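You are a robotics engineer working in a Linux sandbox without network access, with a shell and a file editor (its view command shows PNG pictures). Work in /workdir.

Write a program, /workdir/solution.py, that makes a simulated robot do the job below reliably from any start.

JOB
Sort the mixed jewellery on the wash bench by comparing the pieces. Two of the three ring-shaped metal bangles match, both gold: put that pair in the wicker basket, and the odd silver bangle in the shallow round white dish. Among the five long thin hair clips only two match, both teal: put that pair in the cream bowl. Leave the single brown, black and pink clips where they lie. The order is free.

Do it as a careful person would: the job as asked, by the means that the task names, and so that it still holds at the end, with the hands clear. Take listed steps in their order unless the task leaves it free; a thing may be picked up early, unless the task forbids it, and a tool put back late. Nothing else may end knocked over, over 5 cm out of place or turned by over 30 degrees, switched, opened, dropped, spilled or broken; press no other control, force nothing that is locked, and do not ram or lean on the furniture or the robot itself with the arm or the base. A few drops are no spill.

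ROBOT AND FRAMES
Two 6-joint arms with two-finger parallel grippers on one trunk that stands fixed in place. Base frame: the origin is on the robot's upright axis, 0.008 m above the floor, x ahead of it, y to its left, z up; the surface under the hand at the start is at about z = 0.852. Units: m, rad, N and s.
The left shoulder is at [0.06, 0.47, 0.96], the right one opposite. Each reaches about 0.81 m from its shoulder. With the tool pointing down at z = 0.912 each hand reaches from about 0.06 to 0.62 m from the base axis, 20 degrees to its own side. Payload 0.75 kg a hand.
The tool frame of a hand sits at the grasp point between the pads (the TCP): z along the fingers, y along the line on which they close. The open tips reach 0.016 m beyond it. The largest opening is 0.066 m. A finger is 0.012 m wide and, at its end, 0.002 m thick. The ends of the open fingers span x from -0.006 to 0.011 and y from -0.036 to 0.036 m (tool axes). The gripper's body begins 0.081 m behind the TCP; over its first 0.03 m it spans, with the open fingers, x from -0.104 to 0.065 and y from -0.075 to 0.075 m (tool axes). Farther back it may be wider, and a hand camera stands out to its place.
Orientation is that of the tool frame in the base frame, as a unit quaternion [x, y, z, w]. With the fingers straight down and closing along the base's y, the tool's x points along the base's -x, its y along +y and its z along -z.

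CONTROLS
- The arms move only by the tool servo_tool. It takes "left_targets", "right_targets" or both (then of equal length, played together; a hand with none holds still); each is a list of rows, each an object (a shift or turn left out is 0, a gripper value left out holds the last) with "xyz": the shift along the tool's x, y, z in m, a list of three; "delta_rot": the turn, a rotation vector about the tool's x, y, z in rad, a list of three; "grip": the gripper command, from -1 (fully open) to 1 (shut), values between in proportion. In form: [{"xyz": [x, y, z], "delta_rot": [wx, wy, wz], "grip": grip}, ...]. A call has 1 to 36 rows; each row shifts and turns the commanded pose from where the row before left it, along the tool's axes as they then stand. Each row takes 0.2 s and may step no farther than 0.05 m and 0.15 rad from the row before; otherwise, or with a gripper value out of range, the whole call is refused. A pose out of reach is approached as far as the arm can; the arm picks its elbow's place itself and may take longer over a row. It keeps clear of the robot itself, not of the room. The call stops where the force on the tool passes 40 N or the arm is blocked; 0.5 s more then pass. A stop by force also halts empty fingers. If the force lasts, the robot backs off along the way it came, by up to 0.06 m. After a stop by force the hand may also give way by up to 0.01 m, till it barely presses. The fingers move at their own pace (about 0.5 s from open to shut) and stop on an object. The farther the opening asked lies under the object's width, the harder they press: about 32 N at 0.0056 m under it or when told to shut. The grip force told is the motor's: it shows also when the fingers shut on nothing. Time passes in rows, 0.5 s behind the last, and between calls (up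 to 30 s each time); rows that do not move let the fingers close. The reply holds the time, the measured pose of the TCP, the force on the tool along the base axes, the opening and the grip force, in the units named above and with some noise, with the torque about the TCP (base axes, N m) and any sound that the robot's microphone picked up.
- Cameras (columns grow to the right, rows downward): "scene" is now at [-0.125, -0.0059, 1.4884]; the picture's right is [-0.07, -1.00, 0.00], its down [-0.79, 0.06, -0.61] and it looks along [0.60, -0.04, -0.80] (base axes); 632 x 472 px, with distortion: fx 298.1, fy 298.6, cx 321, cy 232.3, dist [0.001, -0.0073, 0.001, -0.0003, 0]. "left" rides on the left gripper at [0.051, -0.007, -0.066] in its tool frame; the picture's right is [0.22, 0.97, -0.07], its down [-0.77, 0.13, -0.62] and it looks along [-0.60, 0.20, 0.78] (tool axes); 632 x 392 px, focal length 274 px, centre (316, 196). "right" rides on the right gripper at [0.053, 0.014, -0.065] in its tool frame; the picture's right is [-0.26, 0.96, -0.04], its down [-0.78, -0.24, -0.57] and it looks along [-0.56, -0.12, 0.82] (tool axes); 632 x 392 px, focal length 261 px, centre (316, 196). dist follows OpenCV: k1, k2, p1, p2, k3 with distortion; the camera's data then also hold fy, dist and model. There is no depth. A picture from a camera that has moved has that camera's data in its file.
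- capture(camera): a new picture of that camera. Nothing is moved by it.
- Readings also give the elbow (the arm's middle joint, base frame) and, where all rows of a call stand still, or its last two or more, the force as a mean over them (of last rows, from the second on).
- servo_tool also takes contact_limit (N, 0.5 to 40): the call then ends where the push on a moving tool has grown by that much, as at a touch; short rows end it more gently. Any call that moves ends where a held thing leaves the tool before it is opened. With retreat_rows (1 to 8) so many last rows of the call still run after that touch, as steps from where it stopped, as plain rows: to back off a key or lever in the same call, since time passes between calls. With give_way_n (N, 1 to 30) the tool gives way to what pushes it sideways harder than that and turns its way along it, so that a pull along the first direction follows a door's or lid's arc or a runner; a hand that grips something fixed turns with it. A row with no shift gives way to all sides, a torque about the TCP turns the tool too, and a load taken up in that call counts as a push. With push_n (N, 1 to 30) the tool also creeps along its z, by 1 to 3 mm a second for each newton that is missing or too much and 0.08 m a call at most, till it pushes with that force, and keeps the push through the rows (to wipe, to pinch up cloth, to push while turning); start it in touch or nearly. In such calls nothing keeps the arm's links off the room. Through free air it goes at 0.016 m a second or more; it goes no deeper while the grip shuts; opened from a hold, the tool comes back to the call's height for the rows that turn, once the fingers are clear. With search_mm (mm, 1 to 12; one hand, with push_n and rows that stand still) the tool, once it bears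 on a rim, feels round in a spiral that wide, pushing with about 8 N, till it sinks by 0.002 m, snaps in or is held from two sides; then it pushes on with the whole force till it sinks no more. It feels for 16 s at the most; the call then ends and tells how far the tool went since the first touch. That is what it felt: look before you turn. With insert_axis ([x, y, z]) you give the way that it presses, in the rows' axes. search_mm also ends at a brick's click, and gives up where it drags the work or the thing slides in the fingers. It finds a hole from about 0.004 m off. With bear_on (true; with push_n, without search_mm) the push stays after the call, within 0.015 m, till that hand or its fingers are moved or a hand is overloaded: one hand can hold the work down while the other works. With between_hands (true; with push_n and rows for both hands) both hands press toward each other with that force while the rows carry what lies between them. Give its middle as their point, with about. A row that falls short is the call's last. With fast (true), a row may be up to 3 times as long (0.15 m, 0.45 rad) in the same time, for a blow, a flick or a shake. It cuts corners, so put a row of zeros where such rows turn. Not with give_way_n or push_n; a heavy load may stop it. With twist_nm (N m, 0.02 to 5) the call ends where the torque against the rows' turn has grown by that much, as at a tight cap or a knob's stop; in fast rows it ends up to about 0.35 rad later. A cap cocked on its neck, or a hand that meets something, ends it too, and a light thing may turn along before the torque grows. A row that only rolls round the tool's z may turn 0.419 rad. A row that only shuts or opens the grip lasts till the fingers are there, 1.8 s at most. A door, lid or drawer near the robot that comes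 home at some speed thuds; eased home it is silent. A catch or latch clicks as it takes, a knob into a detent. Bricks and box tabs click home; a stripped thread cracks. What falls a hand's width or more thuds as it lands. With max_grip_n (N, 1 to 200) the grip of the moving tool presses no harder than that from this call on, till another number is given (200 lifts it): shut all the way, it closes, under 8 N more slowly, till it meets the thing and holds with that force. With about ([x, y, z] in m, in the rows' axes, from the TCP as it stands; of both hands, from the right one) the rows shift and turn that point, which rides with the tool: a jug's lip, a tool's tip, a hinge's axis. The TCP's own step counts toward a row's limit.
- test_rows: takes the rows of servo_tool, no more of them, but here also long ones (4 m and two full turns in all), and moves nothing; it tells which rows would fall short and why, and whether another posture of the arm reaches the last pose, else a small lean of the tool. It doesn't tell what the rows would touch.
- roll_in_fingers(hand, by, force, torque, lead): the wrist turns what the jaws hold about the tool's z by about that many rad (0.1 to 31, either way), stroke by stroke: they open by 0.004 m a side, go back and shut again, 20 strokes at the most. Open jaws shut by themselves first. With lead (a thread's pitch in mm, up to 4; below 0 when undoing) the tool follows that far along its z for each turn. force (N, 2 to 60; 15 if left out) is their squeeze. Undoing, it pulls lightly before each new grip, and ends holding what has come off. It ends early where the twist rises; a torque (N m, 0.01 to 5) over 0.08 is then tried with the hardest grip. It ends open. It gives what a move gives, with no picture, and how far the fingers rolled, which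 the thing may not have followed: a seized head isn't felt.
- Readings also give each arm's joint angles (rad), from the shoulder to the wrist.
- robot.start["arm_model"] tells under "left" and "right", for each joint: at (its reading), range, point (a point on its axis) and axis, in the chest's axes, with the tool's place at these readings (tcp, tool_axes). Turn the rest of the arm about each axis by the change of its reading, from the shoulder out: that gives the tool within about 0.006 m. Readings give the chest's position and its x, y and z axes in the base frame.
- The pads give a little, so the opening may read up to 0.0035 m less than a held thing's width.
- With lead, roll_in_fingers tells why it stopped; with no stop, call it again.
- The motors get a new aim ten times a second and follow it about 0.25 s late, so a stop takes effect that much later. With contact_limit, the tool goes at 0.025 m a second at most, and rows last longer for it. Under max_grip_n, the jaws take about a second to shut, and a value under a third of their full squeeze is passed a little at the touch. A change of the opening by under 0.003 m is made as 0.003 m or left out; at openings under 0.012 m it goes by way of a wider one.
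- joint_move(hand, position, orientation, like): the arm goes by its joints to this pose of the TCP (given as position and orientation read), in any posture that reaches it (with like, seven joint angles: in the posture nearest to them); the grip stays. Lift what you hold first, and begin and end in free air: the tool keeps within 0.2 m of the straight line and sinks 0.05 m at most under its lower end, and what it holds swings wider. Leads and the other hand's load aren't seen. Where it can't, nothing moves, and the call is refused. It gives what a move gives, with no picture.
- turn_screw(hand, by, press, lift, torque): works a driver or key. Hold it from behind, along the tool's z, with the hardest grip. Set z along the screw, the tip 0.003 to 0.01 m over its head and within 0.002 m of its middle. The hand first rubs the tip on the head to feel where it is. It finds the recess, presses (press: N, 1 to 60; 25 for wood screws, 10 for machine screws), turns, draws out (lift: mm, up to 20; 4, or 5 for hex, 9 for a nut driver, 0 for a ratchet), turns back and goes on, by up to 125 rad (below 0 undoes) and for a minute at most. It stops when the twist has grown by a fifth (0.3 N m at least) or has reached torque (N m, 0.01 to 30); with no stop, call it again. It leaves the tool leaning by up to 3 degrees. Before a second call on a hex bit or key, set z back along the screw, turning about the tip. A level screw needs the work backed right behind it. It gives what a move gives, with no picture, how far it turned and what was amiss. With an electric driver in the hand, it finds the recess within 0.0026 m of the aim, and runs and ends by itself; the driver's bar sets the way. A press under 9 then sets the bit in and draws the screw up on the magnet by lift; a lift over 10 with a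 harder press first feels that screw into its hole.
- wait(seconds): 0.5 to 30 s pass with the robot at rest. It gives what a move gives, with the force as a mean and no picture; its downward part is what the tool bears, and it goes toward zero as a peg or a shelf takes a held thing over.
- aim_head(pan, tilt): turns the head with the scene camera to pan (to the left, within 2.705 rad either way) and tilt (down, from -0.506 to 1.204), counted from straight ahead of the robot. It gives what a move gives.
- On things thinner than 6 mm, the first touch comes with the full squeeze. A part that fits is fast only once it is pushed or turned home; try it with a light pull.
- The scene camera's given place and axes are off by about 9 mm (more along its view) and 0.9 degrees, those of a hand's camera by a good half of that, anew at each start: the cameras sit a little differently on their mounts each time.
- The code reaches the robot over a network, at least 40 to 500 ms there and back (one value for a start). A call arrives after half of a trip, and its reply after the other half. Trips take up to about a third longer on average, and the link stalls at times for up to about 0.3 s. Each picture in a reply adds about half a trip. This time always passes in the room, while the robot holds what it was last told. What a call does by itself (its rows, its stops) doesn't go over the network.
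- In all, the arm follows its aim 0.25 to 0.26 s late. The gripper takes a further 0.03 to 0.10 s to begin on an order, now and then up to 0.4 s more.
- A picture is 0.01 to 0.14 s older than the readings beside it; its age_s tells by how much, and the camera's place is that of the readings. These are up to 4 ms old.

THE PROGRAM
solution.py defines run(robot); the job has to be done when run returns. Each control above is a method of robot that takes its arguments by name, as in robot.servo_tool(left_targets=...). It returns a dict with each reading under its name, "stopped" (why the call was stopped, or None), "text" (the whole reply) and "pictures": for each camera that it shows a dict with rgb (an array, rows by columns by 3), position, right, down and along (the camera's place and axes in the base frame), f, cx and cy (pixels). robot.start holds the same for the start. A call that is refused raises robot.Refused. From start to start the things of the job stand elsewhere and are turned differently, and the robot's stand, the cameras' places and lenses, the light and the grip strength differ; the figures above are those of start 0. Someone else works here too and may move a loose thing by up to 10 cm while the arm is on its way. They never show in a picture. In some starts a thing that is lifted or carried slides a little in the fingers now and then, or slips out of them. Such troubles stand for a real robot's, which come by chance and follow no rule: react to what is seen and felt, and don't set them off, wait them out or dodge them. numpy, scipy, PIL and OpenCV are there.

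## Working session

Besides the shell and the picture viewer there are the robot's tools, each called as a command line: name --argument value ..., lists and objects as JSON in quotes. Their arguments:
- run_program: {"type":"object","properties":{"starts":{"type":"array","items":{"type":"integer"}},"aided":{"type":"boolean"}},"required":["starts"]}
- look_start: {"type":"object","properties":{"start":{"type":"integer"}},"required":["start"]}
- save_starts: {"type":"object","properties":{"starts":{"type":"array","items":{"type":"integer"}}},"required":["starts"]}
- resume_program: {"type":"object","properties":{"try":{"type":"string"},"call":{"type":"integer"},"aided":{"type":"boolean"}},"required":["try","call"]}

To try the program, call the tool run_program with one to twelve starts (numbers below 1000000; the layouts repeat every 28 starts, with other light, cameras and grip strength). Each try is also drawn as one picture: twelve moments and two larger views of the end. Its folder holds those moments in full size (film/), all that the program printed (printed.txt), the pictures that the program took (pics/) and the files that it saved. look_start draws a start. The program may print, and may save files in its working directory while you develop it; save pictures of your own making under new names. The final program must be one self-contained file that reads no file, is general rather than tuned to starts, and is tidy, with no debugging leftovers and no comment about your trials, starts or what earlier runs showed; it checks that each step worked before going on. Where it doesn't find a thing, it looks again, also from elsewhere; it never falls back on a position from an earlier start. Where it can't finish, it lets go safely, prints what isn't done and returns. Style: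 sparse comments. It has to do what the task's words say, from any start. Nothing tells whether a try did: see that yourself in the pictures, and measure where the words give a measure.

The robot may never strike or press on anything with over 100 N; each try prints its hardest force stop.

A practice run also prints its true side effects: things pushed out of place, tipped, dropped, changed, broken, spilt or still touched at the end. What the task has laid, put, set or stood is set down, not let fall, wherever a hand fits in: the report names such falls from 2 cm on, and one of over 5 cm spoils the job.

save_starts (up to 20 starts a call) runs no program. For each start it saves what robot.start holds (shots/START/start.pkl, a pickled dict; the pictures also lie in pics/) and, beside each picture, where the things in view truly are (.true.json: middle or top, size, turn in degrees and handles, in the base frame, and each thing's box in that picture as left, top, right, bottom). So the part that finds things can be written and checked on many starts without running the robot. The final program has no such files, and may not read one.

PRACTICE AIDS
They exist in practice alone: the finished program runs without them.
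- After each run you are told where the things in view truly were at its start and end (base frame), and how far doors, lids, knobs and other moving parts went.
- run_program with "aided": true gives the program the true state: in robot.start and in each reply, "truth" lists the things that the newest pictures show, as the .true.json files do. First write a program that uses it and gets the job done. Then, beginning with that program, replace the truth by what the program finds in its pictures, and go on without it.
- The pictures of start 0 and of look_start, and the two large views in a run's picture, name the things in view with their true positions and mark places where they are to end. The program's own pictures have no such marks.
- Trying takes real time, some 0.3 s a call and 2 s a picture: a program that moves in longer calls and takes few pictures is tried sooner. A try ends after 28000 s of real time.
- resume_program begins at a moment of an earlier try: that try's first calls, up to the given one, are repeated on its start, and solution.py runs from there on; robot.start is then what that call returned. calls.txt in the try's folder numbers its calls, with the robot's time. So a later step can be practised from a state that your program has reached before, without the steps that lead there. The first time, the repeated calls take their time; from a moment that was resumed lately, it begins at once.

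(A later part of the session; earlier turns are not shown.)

run_program --starts '[113,130,131,132,133,134,135,136]' --aided true

```text
start 113: the program ran to its end; ended at 408 s after 358 calls; force stops 0; side effects: bangle gold tipped; bangle gold was dropped, not set down; bangle was let fall 8 cm into its place; picture: runs/038_start113/film.png
truly, at the start (base frame, m): bangle middle [0.411, 0.268, 0.863], turned 8.0 degrees; guest basket top [0.385, 0.043, 0.863], turned -9.0 degrees; bangle middle [0.314, 0.286, 0.863], turned -37.0 degrees; hair clip middle [0.44, -0.303, 0.859], turned 74.0 degrees; salts bowl top [0.364, -0.139, 0.862], turned -132.0 degrees; hair clip middle [0.257, -0.292, 0.859], turned -80.0 degrees; bangle middle [0.526, -0.114, 0.863], turned 15.0 degrees; spare soap dish top [0.593, 0.031, 0.861], turned -158.0 degrees; hair clip middle [0.351, -0.369, 0.859], turned 92.0 degrees; hair clip middle [0.393, 0.328, 0.859], turned -15.0 degrees; hair clip middle [0.279, -0.17, 0.859], turned -100.0 degrees; salts bowl middle [0.364, -0.139, 0.883], turned -132.0 degrees; hair clip jaw middle [0.279, -0.167, 0.866], turned to -0.0 degrees (shut 0.0, open 19.0); guest basket middle [0.385, 0.043, 0.883], turned -9.0 degrees; hair clip jaw middle [0.256, -0.289, 0.866], turned to -0.0 degrees (shut 0.0, open 19.0); hair clip jaw middle [0.44, -0.306, 0.866], turned to -0.0 degrees (shut 0.0, open 19.0)
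truly, at the end (base frame, m): bangle middle [0.33, 0.059, 0.869], turned -60.0 degrees; guest basket top [0.385, 0.043, 0.863], turned -9.0 degrees; bangle middle [0.434, 0.047, 0.869], turned -58.0 degrees; hair clip middle [0.362, -0.139, 0.884], turned 74.0 degrees; salts bowl top [0.364, -0.139, 0.862], turned -132.0 degrees; hair clip middle [0.355, -0.134, 0.889], turned -114.0 degrees; bangle middle [0.594, 0.027, 0.868], turned -13.0 degrees; spare soap dish top [0.595, 0.03, 0.861], turned -162.0 degrees; hair clip middle [0.351, -0.369, 0.859], turned 92.0 degrees; hair clip middle [0.393, 0.328, 0.859], turned -15.0 degrees; hair clip middle [0.279, -0.17, 0.859], turned -100.0 degrees; hair clip jaw middle [0.351, -0.372, 0.866], turned to -0.0 degrees (shut 0.0, open 19.0); hair clip jaw middle [0.39, 0.329, 0.866], turned to -0.0 degrees (shut 0.0, open 19.0); hand lotion pump middle [0.572, -0.522, 1.024], slid to -0.0 (shut 0.0, open 0.013); pot lid middle [0.523, -0.361, 0.899], turned -92.0 degrees; hand balm pot middle [0.523, -0.361, 0.879], turned -92.0 degrees
truly, parts that move: hair clip jaw turns from 0 (shut) to 19 (open) degrees: -0 at the start, -0 to -0 on the way, -0 at the end; hair clip jaw turns from 0 (shut) to 19 (open) degrees: -0 at the start, -0 to -0 on the way, -0 at the end; hair clip jaw turns from 0 (shut) to 19 (open) degrees: -0 at the start, -0 to -0 on the way, -0 at the end; hair clip jaw turns from 0 (shut) to 19 (open) degrees: -0 at the start, -0 to -0 on the way, -0 at the end; hair clip jaw turns from 0 (shut) to 19 (open) degrees: -0 at the start, -0 to -0 on the way, -0 at the end; hand lotion pump slides from 0 (shut) to 13 (open) mm: -0 at the start, -0 to -0 on the way, -0 at the end; soap blanks drawer slides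 from 0 (shut) to 328 (open) mm: 0 at the start, 0 to 0 on the way, 0 at the end; hair clip jaw turns from 0 (shut) to 19 (open) degrees: -0 at the start, -0 to -0 on the way, -0 at the end
A move ended early: practice drop
The gold bangle slipped out of the fingers.
A move ended early: practice drop
The teal clip slipped out of the fingers.
A move ended early: practice drop
The silver bangle slipped out of the fingers.
All five pieces are sorted.

start 130: the program ran to its end; ended at 431 s after 375 calls; force stops 0; side effects: none; picture: runs/038_start130/film.png
truly, at the start (base frame, m): bangle middle [0.439, 0.328, 0.862], turned 7.0 degrees; guest basket top [0.37, 0.154, 0.862], turned 180.0 degrees; bangle middle [0.35, 0.309, 0.862], turned 75.0 degrees; hair clip middle [0.405, -0.281, 0.857], turned 88.0 degrees; salts bowl top [0.413, -0.07, 0.86], turned -113.0 degrees; hair clip middle [0.27, -0.248, 0.857], turned -5.0 degrees; bangle middle [0.537, -0.033, 0.862], turned 16.0 degrees; spare soap dish top [0.563, 0.085, 0.86], turned -83.0 degrees; hair clip middle [0.371, -0.309, 0.857], turned -120.0 degrees; hair clip middle [0.39, 0.414, 0.857], turned -123.0 degrees; hair clip middle [0.287, -0.098, 0.857], turned -129.0 degrees; hair clip jaw middle [0.289, -0.096, 0.865], turned to -0.0 degrees (shut 0.0, open 19.0); salts bowl middle [0.413, -0.07, 0.882], turned -113.0 degrees; hair clip jaw middle [0.267, -0.248, 0.865], turned to -0.0 degrees (shut 0.0, open 19.0); guest basket middle [0.37, 0.154, 0.883], turned 180.0 degrees; hair clip jaw middle [0.405, -0.284, 0.865], turned to -0.0 degrees (shut 0.0, open 19.0)
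truly, at the end (base frame, m): bangle middle [0.325, 0.144, 0.868], turned -39.0 degrees; guest basket top [0.37, 0.154, 0.862], turned 180.0 degrees; bangle middle [0.41, 0.162, 0.868], turned 83.0 degrees; hair clip middle [0.428, -0.08, 0.892], turned 70.0 degrees; salts bowl top [0.413, -0.073, 0.86], turned -113.0 degrees; hair clip middle [0.41, -0.072, 0.88], turned 2.0 degrees; bangle middle [0.562, 0.084, 0.867], turned 97.0 degrees; spare soap dish top [0.563, 0.085, 0.86], turned -83.0 degrees; hair clip middle [0.368, -0.307, 0.857], turned -120.0 degrees; hair clip middle [0.39, 0.414, 0.857], turned -123.0 degrees; hair clip middle [0.287, -0.098, 0.857], turned -129.0 degrees; hair clip jaw middle [0.392, 0.417, 0.865], turned to -0.0 degrees (shut 0.0, open 19.0); hair clip jaw middle [0.369, -0.305, 0.865], turned to -0.0 degrees (shut 0.0, open 19.0); hand lotion pump middle [0.579, -0.463, 1.022], slid to -0.0 (shut 0.0, open 0.013); monday lid middle [0.508, -0.588, 0.873], turned to -0.0 degrees (shut 0.0, open 120.0); hand lotion bottle middle [0.58, -0.455, 0.926], turned -5.0 degrees
truly, parts that move: hair clip jaw turns from 0 (shut) to 19 (open) degrees: -0 at the start, -0 to -0 on the way, -0 at the end; hair clip jaw turns from 0 (shut) to 19 (open) degrees: -0 at the start, -0 to -0 on the way, -0 at the end; hair clip jaw turns from 0 (shut) to 19 (open) degrees: -0 at the start, -0 to -0 on the way, -0 at the end; hair clip jaw turns from 0 (shut) to 19 (open) degrees: -0 at the start, -0 to -0 on the way, -0 at the end; hair clip jaw turns from 0 (shut) to 19 (open) degrees: -0 at the start, -0 to -0 on the way, -0 at the end; hand lotion pump slides from 0 (shut) to 13 (open) mm: -0 at the start, -0 to -0 on the way, -0 at the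 end; soap blanks drawer slides from 0 (shut) to 328 (open) mm: 0 at the start, 0 to 0 on the way, 0 at the end; monday lid turns from 0 (shut) to 120 (open) degrees: -0 at the start, -0 to -0 on the way, -0 at the end
A move ended early: practice drop
The silver bangle slipped out of the fingers.
A move ended early: practice drop
The teal clip slipped out of the fingers.
All five pieces are sorted.

start 131: the program ran to its end; ended at 434 s after 343 calls; force stops 0; side effects: none; picture: runs/038_start131/film.png
truly, at the start (base frame, m): bangle middle [0.524, 0.295, 0.874], turned -93.0 degrees; guest basket top [0.434, 0.125, 0.874], turned -175.0 degrees; bangle middle [0.425, 0.345, 0.874], turned -88.0 degrees; hair clip middle [0.474, -0.309, 0.869], turned -130.0 degrees; salts bowl top [0.452, -0.12, 0.872], turned -105.0 degrees; hair clip middle [0.429, -0.228, 0.869], turned 174.0 degrees; bangle middle [0.555, -0.095, 0.874], turned 179.0 degrees; spare soap dish top [0.645, 0.062, 0.872], turned -77.0 degrees; hair clip middle [0.423, -0.413, 0.869], turned 117.0 degrees; hair clip middle [0.461, 0.49, 0.869], turned 117.0 degrees; hair clip middle [0.323, -0.205, 0.869], turned -110.0 degrees; hair clip jaw middle [0.324, -0.203, 0.876], turned to -0.0 degrees (shut 0.0, open 19.0); salts bowl middle [0.452, -0.12, 0.892], turned -105.0 degrees; guest basket middle [0.434, 0.125, 0.892], turned -175.0 degrees; hair clip jaw middle [0.432, -0.228, 0.876], turned to -0.0 degrees (shut 0.0, open 19.0); hair clip jaw middle [0.476, -0.307, 0.876], turned to -0.0 degrees (shut 0.0, open 19.0)
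truly, at the end (base frame, m): bangle middle [0.473, 0.127, 0.892], turned -97.0 degrees; guest basket top [0.434, 0.125, 0.874], turned -175.0 degrees; bangle middle [0.473, 0.138, 0.88], turned -126.0 degrees; hair clip middle [0.445, -0.123, 0.888], turned -135.0 degrees; bangle middle [0.643, 0.059, 0.879], turned 144.0 degrees; spare soap dish top [0.645, 0.062, 0.872], turned -77.0 degrees; hair clip middle [0.423, -0.413, 0.869], turned 117.0 degrees; hair clip middle [0.461, 0.49, 0.869], turned 117.0 degrees; hair clip middle [0.323, -0.205, 0.869], turned -110.0 degrees; hair clip jaw middle [0.424, -0.415, 0.876], turned to -0.0 degrees (shut 0.0, open 19.0); hair clip jaw middle [0.462, 0.488, 0.876], turned to -0.0 degrees (shut 0.0, open 19.0); hair clip jaw middle [0.324, -0.203, 0.876], turned to -0.0 degrees (shut 0.0, open 19.0); hand lotion pump middle [0.613, -0.474, 1.035], slid to -0.0 (shut 0.0, open 0.013); monday lid middle [0.542, -0.597, 0.886], turned to -0.0 degrees (shut 0.0, open 120.0); tuesday lid middle [0.541, -0.618, 0.886], turned to -0.0 degrees (shut 0.0, open 120.0); pot lid middle [0.573, -0.312, 0.908], turned -95.0 degrees
truly, parts that move: hair clip jaw turns from 0 (shut) to 19 (open) degrees: -0 at the start, -0 to -0 on the way, -0 at the end; hair clip jaw turns from 0 (shut) to 19 (open) degrees: -0 at the start, -0 to -0 on the way, -0 at the end; hair clip jaw turns from 0 (shut) to 19 (open) degrees: -0 at the start, -0 to -0 on the way, -0 at the end; hair clip jaw turns from 0 (shut) to 19 (open) degrees: -0 at the start, -0 to -0 on the way, -0 at the end; hair clip jaw turns from 0 (shut) to 19 (open) degrees: -0 at the start, -0 to -0 on the way, -0 at the end; hair clip jaw turns from 0 (shut) to 19 (open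) degrees: -0 at the start, -0 to -0 on the way, -0 at the end; soap blanks drawer slides from 0 (shut) to 328 (open) mm: 0 at the start, 0 to 0 on the way, 0 at the end; hand lotion pump slides from 0 (shut) to 13 (open) mm: -0 at the start, -0 to -0 on the way, -0 at the end
A move ended early: practice drop
The gold bangle slipped out of the fingers.
A move ended early: practice drop
The teal clip slipped out of the fingers.
A move ended early: practice drop
The silver bangle slipped out of the fingers.
All five pieces are sorted.

start 132: the program ran to its end; ended at 471 s after 361 calls; force stops 1, the hardest at 40 N; side effects: none; picture: runs/038_start132/film.png
truly, at the start (base frame, m): bangle middle [0.422, 0.256, 0.86], turned -108.0 degrees; guest basket top [0.37, 0.1, 0.86], turned -164.0 degrees; bangle middle [0.316, 0.337, 0.86], turned 138.0 degrees; hair clip middle [0.461, -0.19, 0.855], turned 5.0 degrees; salts bowl top [0.372, -0.097, 0.858], turned 124.0 degrees; hair clip middle [0.361, -0.29, 0.855], turned -169.0 degrees; bangle middle [0.507, -0.086, 0.86], turned -172.0 degrees; spare soap dish top [0.576, 0.089, 0.858], turned -102.0 degrees; hair clip middle [0.465, -0.247, 0.855], turned 62.0 degrees; hair clip middle [0.42, 0.435, 0.855], turned 7.0 degrees; hair clip middle [0.291, -0.19, 0.855], turned 59.0 degrees; salts bowl middle [0.372, -0.097, 0.879], turned 124.0 degrees; hair clip jaw middle [0.29, -0.192, 0.862], turned to -0.0 degrees (shut 0.0, open 19.0); guest basket middle [0.37, 0.1, 0.878], turned -164.0 degrees; hair clip jaw middle [0.364, -0.29, 0.862], turned to -0.0 degrees (shut 0.0, open 19.0); hair clip jaw middle [0.459, -0.19, 0.862], turned to -0.0 degrees (shut 0.0, open 19.0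)
truly, at the end (base frame, m): bangle middle [0.342, 0.074, 0.866], turned -143.0 degrees; guest basket top [0.371, 0.101, 0.86], turned -164.0 degrees; bangle middle [0.409, 0.108, 0.866], turned 96.0 degrees; hair clip middle [0.379, -0.087, 0.885], turned -17.0 degrees; salts bowl top [0.371, -0.097, 0.858], turned 124.0 degrees; hair clip middle [0.367, -0.099, 0.875], turned -136.0 degrees; bangle middle [0.577, 0.091, 0.865], turned 116.0 degrees; spare soap dish top [0.576, 0.089, 0.858], turned -102.0 degrees; hair clip middle [0.465, -0.247, 0.855], turned 62.0 degrees; hair clip middle [0.42, 0.435, 0.855], turned 7.0 degrees; hair clip middle [0.291, -0.19, 0.855], turned 59.0 degrees; hair clip jaw middle [0.417, 0.434, 0.862], turned to -0.0 degrees (shut 0.0, open 19.0); hair clip jaw middle [0.29, -0.192, 0.862], turned to -0.0 degrees (shut 0.0, open 19.0); wooden spatula middle [0.501, 0.411, 0.855], turned -81.0 degrees; hair clip jaw middle [0.464, -0.249, 0.862], turned to -0.0 degrees (shut 0.0, open 19.0); cleaning sponge middle [0.515, 0.613, 0.871]
truly, parts that move: hair clip jaw turns from 0 (shut) to 19 (open) degrees: -0 at the start, -0 to -0 on the way, -0 at the end; hair clip jaw turns from 0 (shut) to 19 (open) degrees: -0 at the start, -0 to -0 on the way, -0 at the end; hair clip jaw turns from 0 (shut) to 19 (open) degrees: -0 at the start, -0 to -0 on the way, -0 at the end; hair clip jaw turns from 0 (shut) to 19 (open) degrees: -0 at the start, -0 to -0 on the way, -0 at the end; hair clip jaw turns from 0 (shut) to 19 (open) degrees: -0 at the start, -0 to -0 on the way, -0 at the end; soap blanks drawer slides from 0 (shut) to 328 (open) mm: 0 at the start, 0 to 0 on the way, 0 at the end; hair clip jaw turns from 0 (shut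) to 19 (open) degrees: -0 at the start, -0 to -0 on the way, -0 at the end; wax drawer slides from 0 (shut) to 328 (open) mm: 0 at the start, 0 to 0 on the way, 0 at the end
A move ended early: practice drop
The teal clip slipped out of the fingers.
A move ended early: practice drop
The silver bangle slipped out of the fingers.
All five pieces are sorted.

start 133: the program ran to its end; ended at 232 s after 225 calls; force stops 0; side effects: bangle was dropped, not set down; bangle was let fall 9 cm into its place; picture: runs/038_start133/film.png
truly, at the start (base frame, m): bangle middle [0.448, 0.204, 0.861], turned -1.0 degrees; guest basket top [0.381, 0.064, 0.861], turned 1.0 degrees; bangle middle [0.331, 0.259, 0.861], turned 36.0 degrees; hair clip middle [0.35, -0.214, 0.857], turned 164.0 degrees; salts bowl top [0.356, -0.11, 0.86], turned -98.0 degrees; hair clip middle [0.364, -0.26, 0.857], turned -155.0 degrees; bangle middle [0.506, -0.083, 0.861], turned 43.0 degrees; spare soap dish top [0.572, 0.026, 0.86], turned -90.0 degrees; hair clip middle [0.344, -0.442, 0.857], turned 157.0 degrees; hair clip middle [0.303, 0.436, 0.857], turned -62.0 degrees; hair clip middle [0.266, -0.079, 0.857], turned 98.0 degrees; guest basket middle [0.381, 0.064, 0.879], turned 1.0 degrees; salts bowl middle [0.356, -0.11, 0.881], turned -98.0 degrees; hair clip jaw middle [0.352, -0.215, 0.864], turned to -0.0 degrees (shut 0.0, open 19.0); hair clip jaw middle [0.366, -0.259, 0.864], turned to -0.0 degrees (shut 0.0, open 19.0); hair clip jaw middle [0.266, -0.082, 0.864], turned to -0.0 degrees (shut 0.0, open 19.0)
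truly, at the end (base frame, m): bangle middle [0.424, 0.061, 0.867], turned -13.0 degrees; guest basket top [0.381, 0.064, 0.861], turned 1.0 degrees; bangle middle [0.341, 0.078, 0.867], turned -7.0 degrees; hair clip middle [0.348, -0.116, 0.887], turned 132.0 degrees; salts bowl top [0.353, -0.11, 0.86], turned -95.0 degrees; hair clip middle [0.348, -0.113, 0.875], turned -134.0 degrees; bangle middle [0.572, 0.022, 0.866], turned 38.0 degrees; spare soap dish top [0.572, 0.026, 0.86], turned -90.0 degrees; hair clip middle [0.344, -0.442, 0.857], turned 157.0 degrees; hair clip middle [0.303, 0.436, 0.857], turned -62.0 degrees; hair clip middle [0.266, -0.079, 0.857], turned 98.0 degrees; hair clip jaw middle [0.302, 0.439, 0.864], turned to -0.0 degrees (shut 0.0, open 19.0); hair clip jaw middle [0.346, -0.444, 0.864], turned to -0.0 degrees (shut 0.0, open 19.0); hand lotion pump middle [0.574, -0.492, 1.022], slid to -0.0 (shut 0.0, open 0.013); pot lid middle [0.523, -0.332, 0.9], turned -92.0 degrees; wooden spatula middle [0.528, 0.388, 0.857], turned -88.0 degrees
truly, parts that move: hair clip jaw turns from 0 (shut) to 19 (open) degrees: -0 at the start, -0 to -0 on the way, -0 at the end; hair clip jaw turns from 0 (shut) to 19 (open) degrees: -0 at the start, -0 to -0 on the way, -0 at the end; hair clip jaw turns from 0 (shut) to 19 (open) degrees: -0 at the start, -0 to -0 on the way, -0 at the end; hair clip jaw turns from 0 (shut) to 19 (open) degrees: -0 at the start, -0 to -0 on the way, -0 at the end; hair clip jaw turns from 0 (shut) to 19 (open) degrees: -0 at the start, -0 to -0 on the way, -0 at the end; hand lotion pump slides from 0 (shut) to 13 (open) mm: -0 at the start, -0 to -0 on the way, -0 at the end; hair clip jaw turns from 0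 (shut) to 19 (open) degrees: -0 at the start, -0 to -0 on the way, -0 at the end; soap blanks drawer slides from 0 (shut) to 328 (open) mm: 0 at the start, 0 to 0 on the way, 0 at the end
A move ended early: practice drop
The gold bangle slipped out of the fingers.
All five pieces are sorted.

start 134: the program ran to its end; ended at 424 s after 390 calls; force stops 0; side effects: none; picture: runs/038_start134/film.png
truly, at the start (base frame, m): bangle middle [0.541, 0.339, 0.867], turned 161.0 degrees; guest basket top [0.425, 0.054, 0.867], turned -3.0 degrees; bangle middle [0.377, 0.203, 0.867], turned 136.0 degrees; hair clip middle [0.448, -0.351, 0.863], turned 20.0 degrees; salts bowl top [0.411, -0.101, 0.866], turned 54.0 degrees; hair clip middle [0.29, -0.264, 0.863], turned 54.0 degrees; bangle middle [0.524, -0.125, 0.867], turned -94.0 degrees; spare soap dish top [0.631, -0.002, 0.866], turned -97.0 degrees; hair clip middle [0.42, -0.467, 0.863], turned 173.0 degrees; hair clip middle [0.383, 0.375, 0.863], turned -1.0 degrees; hair clip middle [0.328, -0.109, 0.863], turned -98.0 degrees; hair clip jaw middle [0.329, -0.106, 0.87], turned to -0.0 degrees (shut 0.0, open 19.0); salts bowl middle [0.411, -0.101, 0.886], turned 54.0 degrees; hair clip jaw middle [0.288, -0.267, 0.87], turned to -0.0 degrees (shut 0.0, open 19.0); guest basket middle [0.425, 0.054, 0.886], turned -3.0 degrees; soap bar middle [0.629, 0.687, 0.875], turned -102.0 degrees
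truly, at the end (base frame, m): bangle middle [0.467, 0.059, 0.873], turned 155.0 degrees; guest basket top [0.423, 0.054, 0.867], turned -2.0 degrees; bangle middle [0.386, 0.042, 0.873], turned 96.0 degrees; hair clip middle [0.418, -0.093, 0.88], turned 42.0 degrees; salts bowl top [0.415, -0.097, 0.866], turned 55.0 degrees; hair clip middle [0.415, -0.096, 0.89], turned 46.0 degrees; bangle middle [0.63, 0.001, 0.872], turned -168.0 degrees; spare soap dish top [0.631, -0.002, 0.866], turned -97.0 degrees; hair clip middle [0.42, -0.467, 0.863], turned 173.0 degrees; hair clip middle [0.383, 0.375, 0.863], turned -1.0 degrees; hair clip middle [0.328, -0.109, 0.863], turned -98.0 degrees; hair clip jaw middle [0.381, 0.375, 0.87], turned to -0.0 degrees (shut 0.0, open 19.0); hair clip jaw middle [0.423, -0.467, 0.87], turned to -0.0 degrees (shut 0.0, open 19.0); hand lotion pump middle [0.603, -0.512, 1.028], slid to -0.0 (shut 0.0, open 0.013); pot lid middle [0.558, -0.351, 0.901], turned -94.0 degrees; hand balm pot middle [0.558, -0.351, 0.882], turned -94.0 degrees
truly, parts that move: hair clip jaw turns from 0 (shut) to 19 (open) degrees: -0 at the start, -0 to -0 on the way, -0 at the end; hair clip jaw turns from 0 (shut) to 19 (open) degrees: -0 at the start, -0 to -0 on the way, -0 at the end; hair clip jaw turns from 0 (shut) to 19 (open) degrees: -0 at the start, -0 to -0 on the way, -0 at the end; hair clip jaw turns from 0 (shut) to 19 (open) degrees: -0 at the start, -0 to -0 on the way, -0 at the end; hair clip jaw turns from 0 (shut) to 19 (open) degrees: -0 at the start, -0 to -0 on the way, -0 at the end; hand lotion pump slides from 0 (shut) to 13 (open) mm: -0 at the start, -0 to -0 on the way, -0 at the end; soap blanks drawer slides from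 0 (shut) to 328 (open) mm: 0 at the start, 0 to 0 on the way, 0 at the end; hair clip jaw turns from 0 (shut) to 19 (open) degrees: -0 at the start, -0 to -0 on the way, -0 at the end
A move ended early: practice drop
The gold bangle slipped out of the fingers.
A move ended early: practice drop
The teal clip slipped out of the fingers.
A move ended early: practice drop
The silver bangle slipped out of the fingers.
All five pieces are sorted.

start 135: the program ran to its end; ended at 801 s after 382 calls; force stops 0; side effects: bangle gold tipped; bangle gold was dropped, not set down; bangle was let fall 5 cm into its place; picture: runs/038_start135/film.png
truly, at the start (base frame, m): bangle middle [0.407, 0.185, 0.865], turned -102.0 degrees; guest basket top [0.357, 0.023, 0.865], turned 0.0 degrees; bangle middle [0.328, 0.159, 0.865], turned -80.0 degrees; hair clip middle [0.457, -0.199, 0.86], turned -95.0 degrees; salts bowl top [0.349, -0.16, 0.863], turned -112.0 degrees; hair clip middle [0.407, -0.298, 0.86], turned 5.0 degrees; bangle middle [0.516, -0.108, 0.865], turned -78.0 degrees; spare soap dish top [0.568, 0.012, 0.863], turned -77.0 degrees; hair clip middle [0.399, -0.342, 0.86], turned -154.0 degrees; hair clip middle [0.377, 0.44, 0.86], turned -107.0 degrees; hair clip middle [0.254, -0.252, 0.86], turned 90.0 degrees; salts bowl middle [0.349, -0.16, 0.885], turned -112.0 degrees; guest basket middle [0.357, 0.023, 0.885], turned 0.0 degrees; hair clip jaw middle [0.254, -0.255, 0.868], turned to -0.0 degrees (shut 0.0, open 19.0); hair clip jaw middle [0.457, -0.196, 0.868], turned to -0.0 degrees (shut 0.0, open 19.0); hair clip jaw middle [0.404, -0.298, 0.868], turned to -0.0 degrees (shut 0.0, open 19.0)
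truly, at the end (base frame, m): bangle middle [0.33, 0.142, 0.891], turned -176.0 degrees; guest basket top [0.357, 0.023, 0.865], turned 0.0 degrees; bangle middle [0.318, 0.012, 0.871], turned -125.0 degrees; hair clip middle [0.344, -0.162, 0.884], turned -122.0 degrees; salts bowl top [0.347, -0.162, 0.863], turned -112.0 degrees; hair clip middle [0.348, -0.169, 0.9], turned -19.0 degrees; bangle middle [0.563, 0.012, 0.87], turned -102.0 degrees; spare soap dish top [0.564, 0.011, 0.863], turned -81.0 degrees; hair clip middle [0.399, -0.342, 0.86], turned -154.0 degrees; hair clip middle [0.377, 0.44, 0.86], turned -107.0 degrees; hair clip middle [0.254, -0.252, 0.86], turned 90.0 degrees; hair clip jaw middle [0.378, 0.442, 0.868], turned to -0.0 degrees (shut 0.0, open 19.0); hair clip jaw middle [0.402, -0.34, 0.868], turned to -0.0 degrees (shut 0.0, open 19.0); hair clip jaw middle [0.254, -0.255, 0.868], turned to -0.0 degrees (shut 0.0, open 19.0); hand lotion pump middle [0.563, -0.518, 1.025], slid to -0.0 (shut 0.0, open 0.013); pot lid middle [0.511, -0.359, 0.899], turned -91.0 degrees
truly, parts that move: hair clip jaw turns from 0 (shut) to 19 (open) degrees: -0 at the start, -0 to -0 on the way, -0 at the end; hair clip jaw turns from 0 (shut) to 19 (open) degrees: -0 at the start, -0 to -0 on the way, -0 at the end; hair clip jaw turns from 0 (shut) to 19 (open) degrees: -0 at the start, -0 to -0 on the way, -0 at the end; hair clip jaw turns from 0 (shut) to 19 (open) degrees: -0 at the start, -0 to -0 on the way, -0 at the end; hair clip jaw turns from 0 (shut) to 19 (open) degrees: -0 at the start, -0 to -0 on the way, -0 at the end; hand lotion pump slides from 0 (shut) to 13 (open) mm: -0 at the start, -0 to -0 on the way, -0 at the end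; soap blanks drawer slides from 0 (shut) to 328 (open) mm: 0 at the start, 0 to 0 on the way, 0 at the end; hair clip jaw turns from 0 (shut) to 19 (open) degrees: -0 at the start, -0 to -0 on the way, -0 at the end
A move ended early: practice drop
The gold bangle slipped out of the fingers.
A move ended early: practice drop
The teal clip slipped out of the fingers.
A move ended early: practice drop
The silver bangle slipped out of the fingers.
Not done: gold bangles seen in the basket: 1 of 2.

start 136: the program ran to its end; ended at 356 s after 304 calls; force stops 0; side effects: bangle gold tipped; bangle gold was dropped, not set down; bangle was let fall 7 cm into its place; picture: runs/038_start136/film.png
truly, at the start (base frame, m): bangle middle [0.469, 0.383, 0.866], turned 161.0 degrees; guest basket top [0.395, 0.167, 0.867], turned -11.0 degrees; bangle middle [0.309, 0.351, 0.866], turned 162.0 degrees; hair clip middle [0.481, -0.18, 0.862], turned 91.0 degrees; salts bowl top [0.406, -0.028, 0.865], turned 0.0 degrees; hair clip middle [0.4, -0.16, 0.862], turned -160.0 degrees; bangle middle [0.526, -0.03, 0.866], turned -59.0 degrees; spare soap dish top [0.59, 0.141, 0.865], turned -98.0 degrees; hair clip middle [0.381, -0.226, 0.862], turned 40.0 degrees; hair clip middle [0.409, 0.493, 0.862], turned 127.0 degrees; hair clip middle [0.319, -0.029, 0.862], turned -109.0 degrees; hair clip jaw middle [0.32, -0.026, 0.869], turned to -0.0 degrees (shut 0.0, open 19.0); salts bowl middle [0.406, -0.028, 0.886], turned 0.0 degrees; hair clip jaw middle [0.403, -0.159, 0.869], turned to -0.0 degrees (shut 0.0, open 19.0); hair clip jaw middle [0.379, -0.228, 0.869], turned to -0.0 degrees (shut 0.0, open 19.0); guest basket middle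 [0.395, 0.167, 0.887], turned -11.0 degrees
truly, at the end (base frame, m): bangle middle [0.357, 0.198, 0.873], turned -169.0 degrees; guest basket top [0.396, 0.167, 0.867], turned -11.0 degrees; bangle middle [0.439, 0.167, 0.873], turned 129.0 degrees; hair clip middle [0.407, -0.03, 0.886], turned 120.0 degrees; salts bowl top [0.406, -0.029, 0.865], turned -1.0 degrees; hair clip middle [0.408, -0.029, 0.897], turned -134.0 degrees; bangle middle [0.59, 0.14, 0.871], turned -15.0 degrees; spare soap dish top [0.59, 0.141, 0.865], turned -98.0 degrees; hair clip middle [0.381, -0.226, 0.862], turned 40.0 degrees; hair clip middle [0.409, 0.493, 0.862], turned 127.0 degrees; hair clip middle [0.319, -0.029, 0.862], turned -109.0 degrees; hair clip jaw middle [0.41, 0.491, 0.869], turned to -0.0 degrees (shut 0.0, open 19.0); hair clip jaw middle [0.379, -0.228, 0.869], turned to -0.0 degrees (shut 0.0, open 19.0); hand lotion pump middle [0.594, -0.391, 1.027], slid to -0.0 (shut 0.0, open 0.013); monday lid middle [0.532, -0.519, 0.878], turned to -0.0 degrees (shut 0.0, open 120.0); tuesday lid middle [0.532, -0.54, 0.878], turned to -0.0 degrees (shut 0.0, open 120.0)
truly, parts that move: hair clip jaw turns from 0 (shut) to 19 (open) degrees: -0 at the start, -0 to -0 on the way, -0 at the end; hair clip jaw turns from 0 (shut) to 19 (open) degrees: -0 at the start, -0 to -0 on the way, -0 at the end; hair clip jaw turns from 0 (shut) to 19 (open) degrees: -0 at the start, -0 to -0 on the way, -0 at the end; hair clip jaw turns from 0 (shut) to 19 (open) degrees: -0 at the start, -0 to -0 on the way, -0 at the end; monday lid turns from 0 (shut) to 120 (open) degrees: -0 at the start, -0 to -0 on the way, -0 at the end; tuesday lid turns from 0 (shut) to 120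 (open) degrees: -0 at the start, -0 to -0 on the way, -0 at the end; wednesday lid turns from 0 (shut) to 120 (open) degrees: -0 at the start, -0 to -0 on the way, -0 at the end; hand lotion pump slides from 0 (shut) to 13 (open) mm: -0 at the start, -0 to -0 on the way, -0 at the end
A move ended early: practice drop
The gold bangle slipped out of the fingers.
A move ended early: practice drop
The teal clip slipped out of the fingers.
A move ended early: practice drop
The silver bangle slipped out of the fingers.
All five pieces are sorted.
```

```bash
cd /workdir && ls && wc -l src/*.py && cat dev/build.sh && cat src/z_dev.py
```

```text
__pycache__
dev
pics
runs
shots
solution.py
src
src_v11
src_v12
src_v13
src_v14
src_v15
src_v16
src_v17
src_v18
src_v19
src_v9
start0
  754 src/a_see.py
  413 src/b_plan.py
  357 src/c_job.py
   89 src/z_dev.py
 1613 total
cd /workdir
cat src/a_see.py src/b_plan.py src/c_job.py src/z_dev.py > dev/sol.py
if [ "$1" = final ]; then cat src/a_see.py src/b_plan.py src/c_job.py | grep -v '# DEV' > solution.py; else cp dev/sol.py solution.py; fi
python3 -m py_compile solution.py


import pickle as _pickle, time as _time
np.set_printoptions(precision=4, suppress=True, linewidth=220)
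_DROP = True
_LOG, _MOVES, _STATE = [], [], {"t": 0, "out": None}


def _fmt(x):
    if isinstance(x, Thing):
        return "<%s %.3f,%.3f,%.3f y%d k%.2f s%.2f t%.2f>" % (x.kind, *x.pos, np.degrees(x.yaw), x.scale, x.score, x.tint)
    return "%.4g" % x if isinstance(x, (float, np.floating)) else str(x)


def dev(*args):
    line = "%6.1f " % _STATE["t"] + " ".join(_fmt(a) for a in args)
    if _STATE["out"]:
        _STATE["out"].write(line + "\n"); _STATE["out"].flush()
    elif _STATE.get("echo"):
        print(line)


class _Spy:
    def __init__(self, robot):
        self.robot, self.start, self.Refused, self.last, self.n = robot, robot.start, robot.Refused, robot.start, 0
        if "scene" not in robot.start.get("pictures", {}):
            self.start = dict(robot.start, pictures={c: robot.capture(camera=c)["pictures"][c] for c in ("scene", "left", "right")})
            self.start.setdefault("arm_model", {'left': {'point': [[0.06, 0.47, -0.0481], [0.06, 0.47, 0.0], [0.06, 0.47, 0.0], [0.145, 0.3158, 0.2501], [0.2381, 0.1469, 0.303], [0.2846, 0.0624, 0.3295], [0.2837, 0.0638, 0.2248]], 'tcp': [0.2829, 0.065, 0.1298]}, 'right': {'point': [[0.06, -0.47, -0.048], [0.06, -0.47, 0.0], [0.06, -0.47, 0.0], [0.0966, -0.4412, 0.3023], [0.253, -0.3181, 0.3218], [0.3312, -0.2565, 0.3315], [0.3301, -0.2572, 0.2267]], 'tcp': [0.3291, -0.2578, 0.1318]}})

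    def aim_head(self, **kw):
        return self.robot.aim_head(**kw)

    def servo_tool(self, **kw):
        h = "left" if "left_targets" in kw else "right"
        arm = _STATE["sorter"].arms[h == "right"]
        rows = kw[h + "_targets"]
        r = None
        if _DROP and arm.hold and len(rows) >= 8 and not hasattr(arm.hold, "counted"):
            arm.hold.counted = True
            if "rng" not in _STATE:
                _STATE["rng"] = np.random.default_rng(int(abs(self.start["right_position"][0]) * 1e4))
                _STATE["drops"] = {"gold": _STATE["rng"].integers(3), "teal": _STATE["rng"].integers(2), "silver": 0}
            _STATE["drops"][arm.hold.kind] -= 1
            if _STATE["drops"][arm.hold.kind] == -1:
                j = int(_STATE["rng"].integers(2, len(rows) + 1))
                part = rows[:j - 1] + [dict(rows[j - 1], grip=0.2)]
                self.robot.servo_tool(**{h + "_targets": part})
                r = dict(self.robot.servo_tool(**{h + "_targets": [{"grip": 1.0}]}), stopped="practice drop")
        r = self.last = r or self.robot.servo_tool(**kw)
        _STATE["t"] = r["t"]
        _MOVES.append((r["t"], h, r[h + "_position"], r[h + "_orientation"], r[h + "_opening"], bool(arm.hold),
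                       [t for t in r.get("truth") or [] if t["name"] in ("bangle", "hair clip") and "centre" in t]))
        R = Rotation.from_quat(r[h + "_orientation"]).as_matrix()
        dev("    .", h[0], len(kw[h + "_targets"]), r[h + "_position"] + R @ TIP, "lag", np.round((r[h + "_position"] - arm.aim[0]) * 1000, 1),
            "F", r[h + "_wrist_force"], r[h + "_opening"], "elb", r[h + "_joint angles"][3], r["stopped"] or "")
        return r

    def capture(self, camera):
        r = self.robot.capture(camera=camera)
        s = _STATE["sorter"]
        arm = s.arms[camera == "right"]
        _LOG.append(dict(cam=camera, t=_STATE["t"], truth=r.get("truth"), pic={k: v for k, v in r["pictures"][camera].items() if k != "rgb"},
                         origin=s.frame.origin.copy(), shift=arm.camera_shift, campos=arm.camera_pos, axes=arm.axes, opening=arm.opening,
                         hold=arm.hold and dict(kind=arm.hold.kind, pitch=arm.hold.pitch, offset=arm.hold.offset), parked=[a.parked for a in s.arms],
                         vessels={k: dict(v.__dict__) for k, v in s.bench.vessels.items()}))
        near = [t for t in r.get("truth") or [] if t["name"] in ("bangle", "hair clip", "salts bowl", "spare soap dish") and "centre" in t
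                and camera != "scene" and np.linalg.norm((t["centre"] - arm.tcp)[:2]) < 0.11]
        dev("  pic", len(_LOG) - 1, camera, *["{%s %.3f,%.3f,%.3f y%d t%d}" % (t["name"][-4:], *(np.r_[t["centre"][:2], t["foot_top_z"][0]] - s.frame.origin), t["yaw"], t["tilt"]) for t in near])
        return r


_run, _init = run, Sorter.__init__


def _spy_init(self, robot):
    _STATE["sorter"] = self
    _init(self, robot)


Sorter.__init__ = _spy_init


def run(robot):
    _STATE["out"] = open("dev.txt", "w")
    try:
        _run(_Spy(robot))
    finally:
        _pickle.dump(_LOG, open("log.pkl", "wb"))
        _pickle.dump(_MOVES, open("moves.pkl", "wb"))
```

```bash
cd /workdir && cat src/c_job.py
```

```text
class Sorter:
    def __init__(self, robot):
        self.robot = robot
        self.frame = Frame(np.array(robot.start["pictures"]["scene"]["position"]))
        self.arms = [Arm(robot, side, self.frame.origin) for side in ("left", "right")]
        self.bench = Bench()
        self.surveyed = None
        self.failures = []

    def sort(self):
        for _ in range(30):
            try:
                if not self.advance():
                    break
            except Blocked as reason:
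                print("A move ended early:", reason)
                self.recover()

    def advance(self):
        """Looks at the bench and deals with one piece; tells whether there was anything to do."""
        self.survey()
        for arm in self.arms:
            if self.holds(arm):
                self.deliver(arm, self.home_of(arm.hold))
                return True
        piece = self.next_piece() or self.search()
        if piece:
            self.failures.append(piece.pos)
            if self.transfer(piece):
                self.failures.pop()
        return bool(piece)

    def finish(self):
        for arm in self.arms:
            for _ in range(3):
                try:
                    self.put_aside(arm)
                    self.park(arm)
                    break
                except Blocked:
                    self.recover()
        for kind in WANTED:
            if self.bench.missing(kind):
                print(f"Not done: {NAME[kind]}s seen in the {HOME_OF[kind]}: {self.bench.count(kind)} of {WANTED[kind]}.")
        if not any(map(self.bench.missing, WANTED)):
            print("All five pieces are sorted.")

    def recover(self):
        for arm in self.arms:
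            if not arm.parked:
                with contextlib.suppress(Blocked):
                    arm.withdraw()

    def park(self, arm):
        if not arm.parked:
            tip = np.array([0.25, 0.45 * np.sign(arm.shoulder[1]), 0.21]) - arm.origin * [1, 1, 0]
            arm.move(tip, DOWN, None if arm.hold else FULL_OPEN, over=self.bench.heights(), step=0.04)
            if not arm.calibrated:
                arm.calibrate()
            arm.parked = True

    def clear_way(self, arm):
        for other in self.arms:
            if other is not arm:
                self.park(other)

    def scene(self):
        view = View(self.robot.capture(camera="scene")["pictures"]["scene"], -UP * NOMINAL_BENCH_Z)
        return view.hiding([hull for arm in self.arms if not arm.parked for hull in arm.hulls()], 4)

    def has_moved(self, thing):
        """Whether a thing has left its place since the last survey; None if an arm hides it."""
        return is_changed(self.surveyed, self.scene(), thing)

    def survey(self):
        for arm in self.arms:
            self.park(arm)
        for pan, tilt in ((0.0, 0.85), (0.25, 0.95), (-0.25, 0.75)):
            if len(self.bench.vessels) < 3:
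                self.robot.aim_head(pan=pan, tilt=tilt)
            self.surveyed = self.scene()
            self.bench.read(self.surveyed)
            if len(self.bench.vessels) == 3:
                break
        dev("survey", *self.bench.vessels.values(), *self.bench.loose)  # DEV

    def home_of(self, piece):
        return self.bench.vessels.get(HOME_OF[piece.kind])

    def setbacks(self, piece):
        return sum(apart(piece.pos, place) < 0.025 for place in self.failures)

    def next_piece(self):
        pieces = [piece for piece in self.bench.loose
                  if self.home_of(piece) and self.bench.missing(piece.kind) and self.setbacks(piece) < 6]
        return min(pieces, default=None,
                   key=lambda piece: (self.setbacks(piece) // 2, ["gold", "teal", "silver"].index(piece.kind), -piece.score))

    def search(self):
        """Looks with the hands into the vessels, round them and elsewhere, till a missing piece shows."""
        bench = self.bench
        for stray in list(bench.loose):
            if not bench.missing(stray.kind) and not self.setbacks(stray):
                self.failures.append(stray.pos)
                bench.stored = [piece for piece in bench.stored if piece.kind != stray.kind]
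                self.inspect(self.home_of(stray).pos)
        kinds = [kind for kind in sorted(WANTED, key=bench.missing, reverse=True) if HOME_OF[kind] in bench.vessels]
        spots = [spot for kind in kinds for spot in viewpoints(bench.vessels[HOME_OF[kind]])]
        for spot in spots + list(lattice([-0.45, -0.25, 0.25, 0.45], [0.30, 0.50], [0.0])[:, [1, 0, 2]]):
            if self.next_piece() or not any(map(bench.missing, kinds)):
                break
            self.inspect(spot)
        return self.next_piece()

    def inspect(self, spot):
        self.bench.inspect(self.look_down_on(spot), spot)

    def look_down_on(self, spot):
        """A hand camera picture of a place, from as steeply above as an arm can get."""
        self.frame.centre_on(spot)
        yaw, pitch = np.radians(lattice(np.arange(0, 360, 20), np.arange(-50, 51, 10))).T
        axes = tool_axes(yaw, pitch, 0 * yaw)
        sight = axes @ [-0.3, 0, 0.954]
        options = []
        for arm in self.arms:
            tips = spot + sight * 0.23 / sight[:, 2:] - axes @ (arm.camera_pos - TIP)
            cost = arm.strain(tips, axes) + 10 * (1 + sight[:, 2])
            options.append((cost.min(), arm, tips[cost.argmin()], axes[cost.argmin()]))
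        cost, arm, tip, axes = min(options, key=lambda option: option[0])
        self.frame.centre_on(spot, arm.side)
        if np.isfinite(cost):
            self.clear_way(arm)
            arm.move(tip, axes, FULL_OPEN, over=self.bench.heights())
        return arm.look()

    def spots_in(self, target):
        return resting_spots(target, self.bench.count("teal") > 0)

    def plan(self, piece, heights, arms):
        """A grasp and where it takes the piece: home, or to a bare place from where that is much easier."""
        home = self.home_of(piece)
        grasp = plan_transfer(arms, piece, self.spots_in(home), heights)
        plan, to_beat = ((grasp, home), grasp.cost - 3) if grasp else (None, np.inf)
        for place in self.bench.free_places(heights):
            if to_beat < 5:
                break
            onward = plan_transfer(self.arms, Thing(piece.kind, place.pos), self.spots_in(home), heights)
            grasp = onward and onward.cost < to_beat and plan_transfer(arms, piece, self.spots_in(place), heights)
            if grasp and grasp.cost + onward.cost < to_beat:
                plan, to_beat = (grasp, place), grasp.cost + onward.cost
        return plan

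    def transfer(self, piece):
        self.frame.centre_on(piece.pos)
        lined_up = []
        for _ in range(5):
            heights = self.bench.heights(without=piece)
            plan = lined_up and self.plan(piece, heights, lined_up) or self.plan(piece, heights, self.arms)
            if not plan:
                return False
            grasp, target = plan
            arm = grasp.arm
            dev("grasp", piece, grasp.arm.side, np.degrees(grasp.hold.pitch), np.degrees(np.arcsin(grasp.axes[2, 1])), grasp.opening, grasp.cost, target.kind)  # DEV
            if arm not in lined_up:
                self.frame.centre_on(piece.pos, arm.side)
            self.clear_way(arm)
            tip, axes = grasp.pose(piece)
            arm.failed_poses.append((tip, axes))
            arm.move(stand_off(tip, axes), axes, grasp.opening, over=heights)
            expected = self.frame.origin + outline(piece)
            if not self.sight_piece(arm, piece):
                return False
            as_planned = apart(self.frame.origin + outline(piece), expected).max() < 0.02
            if as_planned and not arm.parked and arm.reaches(*grasp.pose(piece)):
                self.bench.loose.remove(piece)
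                return self.pick(piece, grasp, *way_out(piece, heights)) and self.deliver(arm, target)
            arm.failed_poses.pop()
            lined_up = [arm]
        return False

    def spot(self, view, piece, reach, depth):
        """The piece as a picture shows it near its expected place, or None."""
        if piece.kind == "teal":
            found = [clip for clip in find_clips(view, patch(piece.pos, reach + 0.05, CELL)) if not self.bench.is_home(clip)]
        else:
            area = patch(piece.pos, reach, CELL if reach > 0.04 else 0.002)
            found = [ring for ring in find_rings(view, area, depth, piece.lean)
                     if ring.score > 0.5 and nearest([piece] + self.bench.stored, ring.pos, reach) is piece]
        dev("spot", *found)  # DEV

        def doubt(match):
            offset = match.pos - piece.pos
            neighbours_agree = any(nearest(found, other.pos + offset, 0.015) for other in self.bench.loose if other is not piece)
            return (np.linalg.norm(offset) + 0.05 * abs(wrap(match.yaw - piece.yaw, np.pi))
                    - 0.1 * match.score - 0.05 * neighbours_agree)

        return min((match for match in found if apart(match.pos, piece.pos) < reach), key=doubt, default=None)

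    def is_hidden(self, piece):
        """Whether the bowl hides a clip from above, so that the hand has to go by the rim."""
        return piece.close and self.bench.is_under_rim(piece)

    def sight_piece(self, arm, piece):
        """Checks from close up that a piece is there and is what it seemed, and lines up on it."""
        view = arm.look()
        if self.is_hidden(piece):
            self.frame.origin += rim_shift(view, self.home_of(piece)) * [1, 1, 0]
            return True
        seen = self.spot(view, piece, 0.055, 0.025)
        if not seen:
            self.bench.loose.remove(piece)
            self.failures.append(piece.pos)
            if piece.close:
                self.bench.inspect(view, piece.pos * [1, 1, 0])
            return False
        tint = (seen.tint + piece.tint) / 2
        if piece.kind not in ("teal", metal(tint)) and not piece.close:
            self.bench.loose.remove(piece)
            self.bench.add([replace(piece, kind=metal(tint), tint=tint, close=True)])
            return False
        # A large offset is the cameras' error only if the scene camera still sees the piece in its place.
        if apart(seen.pos, piece.pos) > 0.015 and not piece.close and self.has_moved(piece) is not False:
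            self.park(arm)
            if self.has_moved(piece):
                return False
        self.frame.line_up(piece, seen)
        return True

    def pick(self, piece, grasp, away, far):
        """Takes up a piece, shutting and lifting so that it moves away from a close neighbour."""
        arm, width = grasp.arm, CLIP_WIDTH if piece.kind == "teal" else RING_OUT - RING_IN
        across = grasp.axes[:, 1] * [1, 1, 0]
        grasp.tip = grasp.tip + across * (away @ piece.axes @ across) * (grasp.opening - width) / 6
        tip, axes = grasp.pose(piece)
        arm.move(tip + HOVER * UP, axes, step=0.02)
        for _ in range(3):
            arm.centre(tip)
            if self.is_hidden(piece):
                break
            seen = apart(tip, arm.tip) < 0.008 and self.spot(arm.look(), piece, 0.02, 0.01)
            if not seen:
                dev("give up", arm.tip - tip)  # DEV
                arm.withdraw()
                return False
            self.frame.line_up(piece, seen)
            tip, axes = grasp.pose(piece)
            if apart(tip, arm.tip) < 0.004:
                break
        arm.move(arm.aimed_tip, axes)
        if arm.lower(tip, -0.004 if any(piece.lean) else 0.015):
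            dev("touch", arm.tip - tip)  # DEV
            self.frame.origin[2] += np.clip(arm.tip[2] - tip[2], -0.009, 0.005)
        # Fingers that stop high stand on something, and would drag it along if they shut.
        slack = 0.004 if piece.kind == "teal" and self.setbacks(piece) < 3 else 0.007
        if arm.tip[2] < tip[2] + slack and arm.take(width):
            arm.hold = grasp.hold
            arm.failed_poses.pop()
            if not piece.close:
                self.frame.fix(piece.pos)
            if far:
                arm.ease(0.005)
                arm.move(arm.aimed_tip + far * away + 0.004 * UP, axes, step=0.004)
        else:
            arm.ease(0.006)
            arm.grip(grasp.opening)
        arm.withdraw(all_the_way=not arm.hold)
        return self.holds(arm)

    @staticmethod
    def holds(arm):
        if arm.hold and arm.opening < 0.0012:
            print(f"The {NAME[arm.hold.kind]} slipped out of the fingers.")
            dev("LOST")  # DEV
            arm.hold = None
        return bool(arm.hold)

    def deliver(self, arm, target):
        watch = target.kind != "bench"
        for _ in range(4):
            if self.place(arm, target, watch):
                return True
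            if not arm.hold:
                return False
            self.survey()
            again = self.bench.vessels.get(target.kind, target)
            watch, target = apart(again.pos, target.pos) > 0.004, again
        self.put_aside(arm)
        return False

    def put_aside(self, arm):
        for place in self.bench.free_places(self.bench.heights()):
            if self.holds(arm):
                self.place(arm, place, watch=False)

    def place(self, arm, target, watch):
        """Sets the held piece down in a vessel or on the bench; with watch, only if the target stays put."""
        self.frame.centre_on(target.pos, arm.side)
        hold, heights, spots = arm.hold, self.bench.heights(), self.spots_in(target)
        cost, tip, axes = plan_release(arm, hold, arm.axes, spots, Space(heights, target.pos))
        if not np.isfinite(cost) or (watch and self.has_moved(target)):
            return False
        dev("release", cost, tip + axes @ hold.offset - target.pos, np.degrees(np.arcsin(axes[2, :2])))  # DEV
        for _ in range(3):
            if hold.kind == "teal":
                # A clip sits at the very fingertips, so it is carried low.
                arm.move(tip + HOVER * UP, axes, over=heights, margin=0.016, step=0.022)
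            else:
                arm.move(stand_off(tip, axes), axes, over=heights)
            if not self.holds(arm) or (watch and self.has_moved(target)):
                return False
            shift = rim_shift(arm.look(), target) if target.kind in RIM_RADIUS else np.zeros(3)
            self.frame.origin += shift - 0.5 * np.clip(shift, -0.01, 0.01)
            if apart(shift, 0) < 0.015:
                break
        arm.failed_poses.append((tip, axes))
        arm.move(tip + HOVER * UP, axes, step=0.02)
        arm.centre(tip)
        ready = self.holds(arm) and apart(tip, arm.tip) < 0.012 and not (watch and self.has_moved(target))
        if ready:
            arm.lower(tip, 0.0 if target.kind in RIM_RADIUS else 0.012)
        dev("set", ready, arm.tip - tip, arm.opening)  # DEV
        if not ready or arm.tip[2] > tip[2] + 0.02:
            arm.withdraw()
            return False
        arm.failed_poses.pop()
        arm.grip(release_opening(hold.kind))
        arm.hold = None
        arm.withdraw()
        resting = Thing(hold.kind, (tip + axes @ hold.offset) * [1, 1, 0] + UP * spots[0, 2], np.arctan2(*axes[1::-1, 0]))
        return target.kind == "bench" or self.confirm(arm, resting)

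    def confirm(self, arm, resting):
        """Checks that one more piece now lies in the vessel, if need be from straight above."""
        arm.grip(FULL_OPEN)
        seen = self.find_stored(arm.look(), resting) or self.find_stored(self.look_down_on(resting.pos * [1, 1, 0]), resting)
        if seen:
            self.bench.stored.append(seen)
        return bool(seen)

    def find_stored(self, view, resting):
        if resting.kind == "teal":
            cover = teal_cover(view, self.home_of(resting))
            dev("cover", cover)  # DEV
            return resting if cover > 0.35 + 0.8 * self.bench.count("teal") else None
        ring = self.spot(view, resting, 0.04, 0.01)
        settled = ring and replace(resting, pos=ring.pos)
        return settled if ring and self.bench.is_home(settled) else None


def run(robot):
    sorter = Sorter(robot)
    try:
        sorter.sort()
    finally:
        sorter.finish()
```

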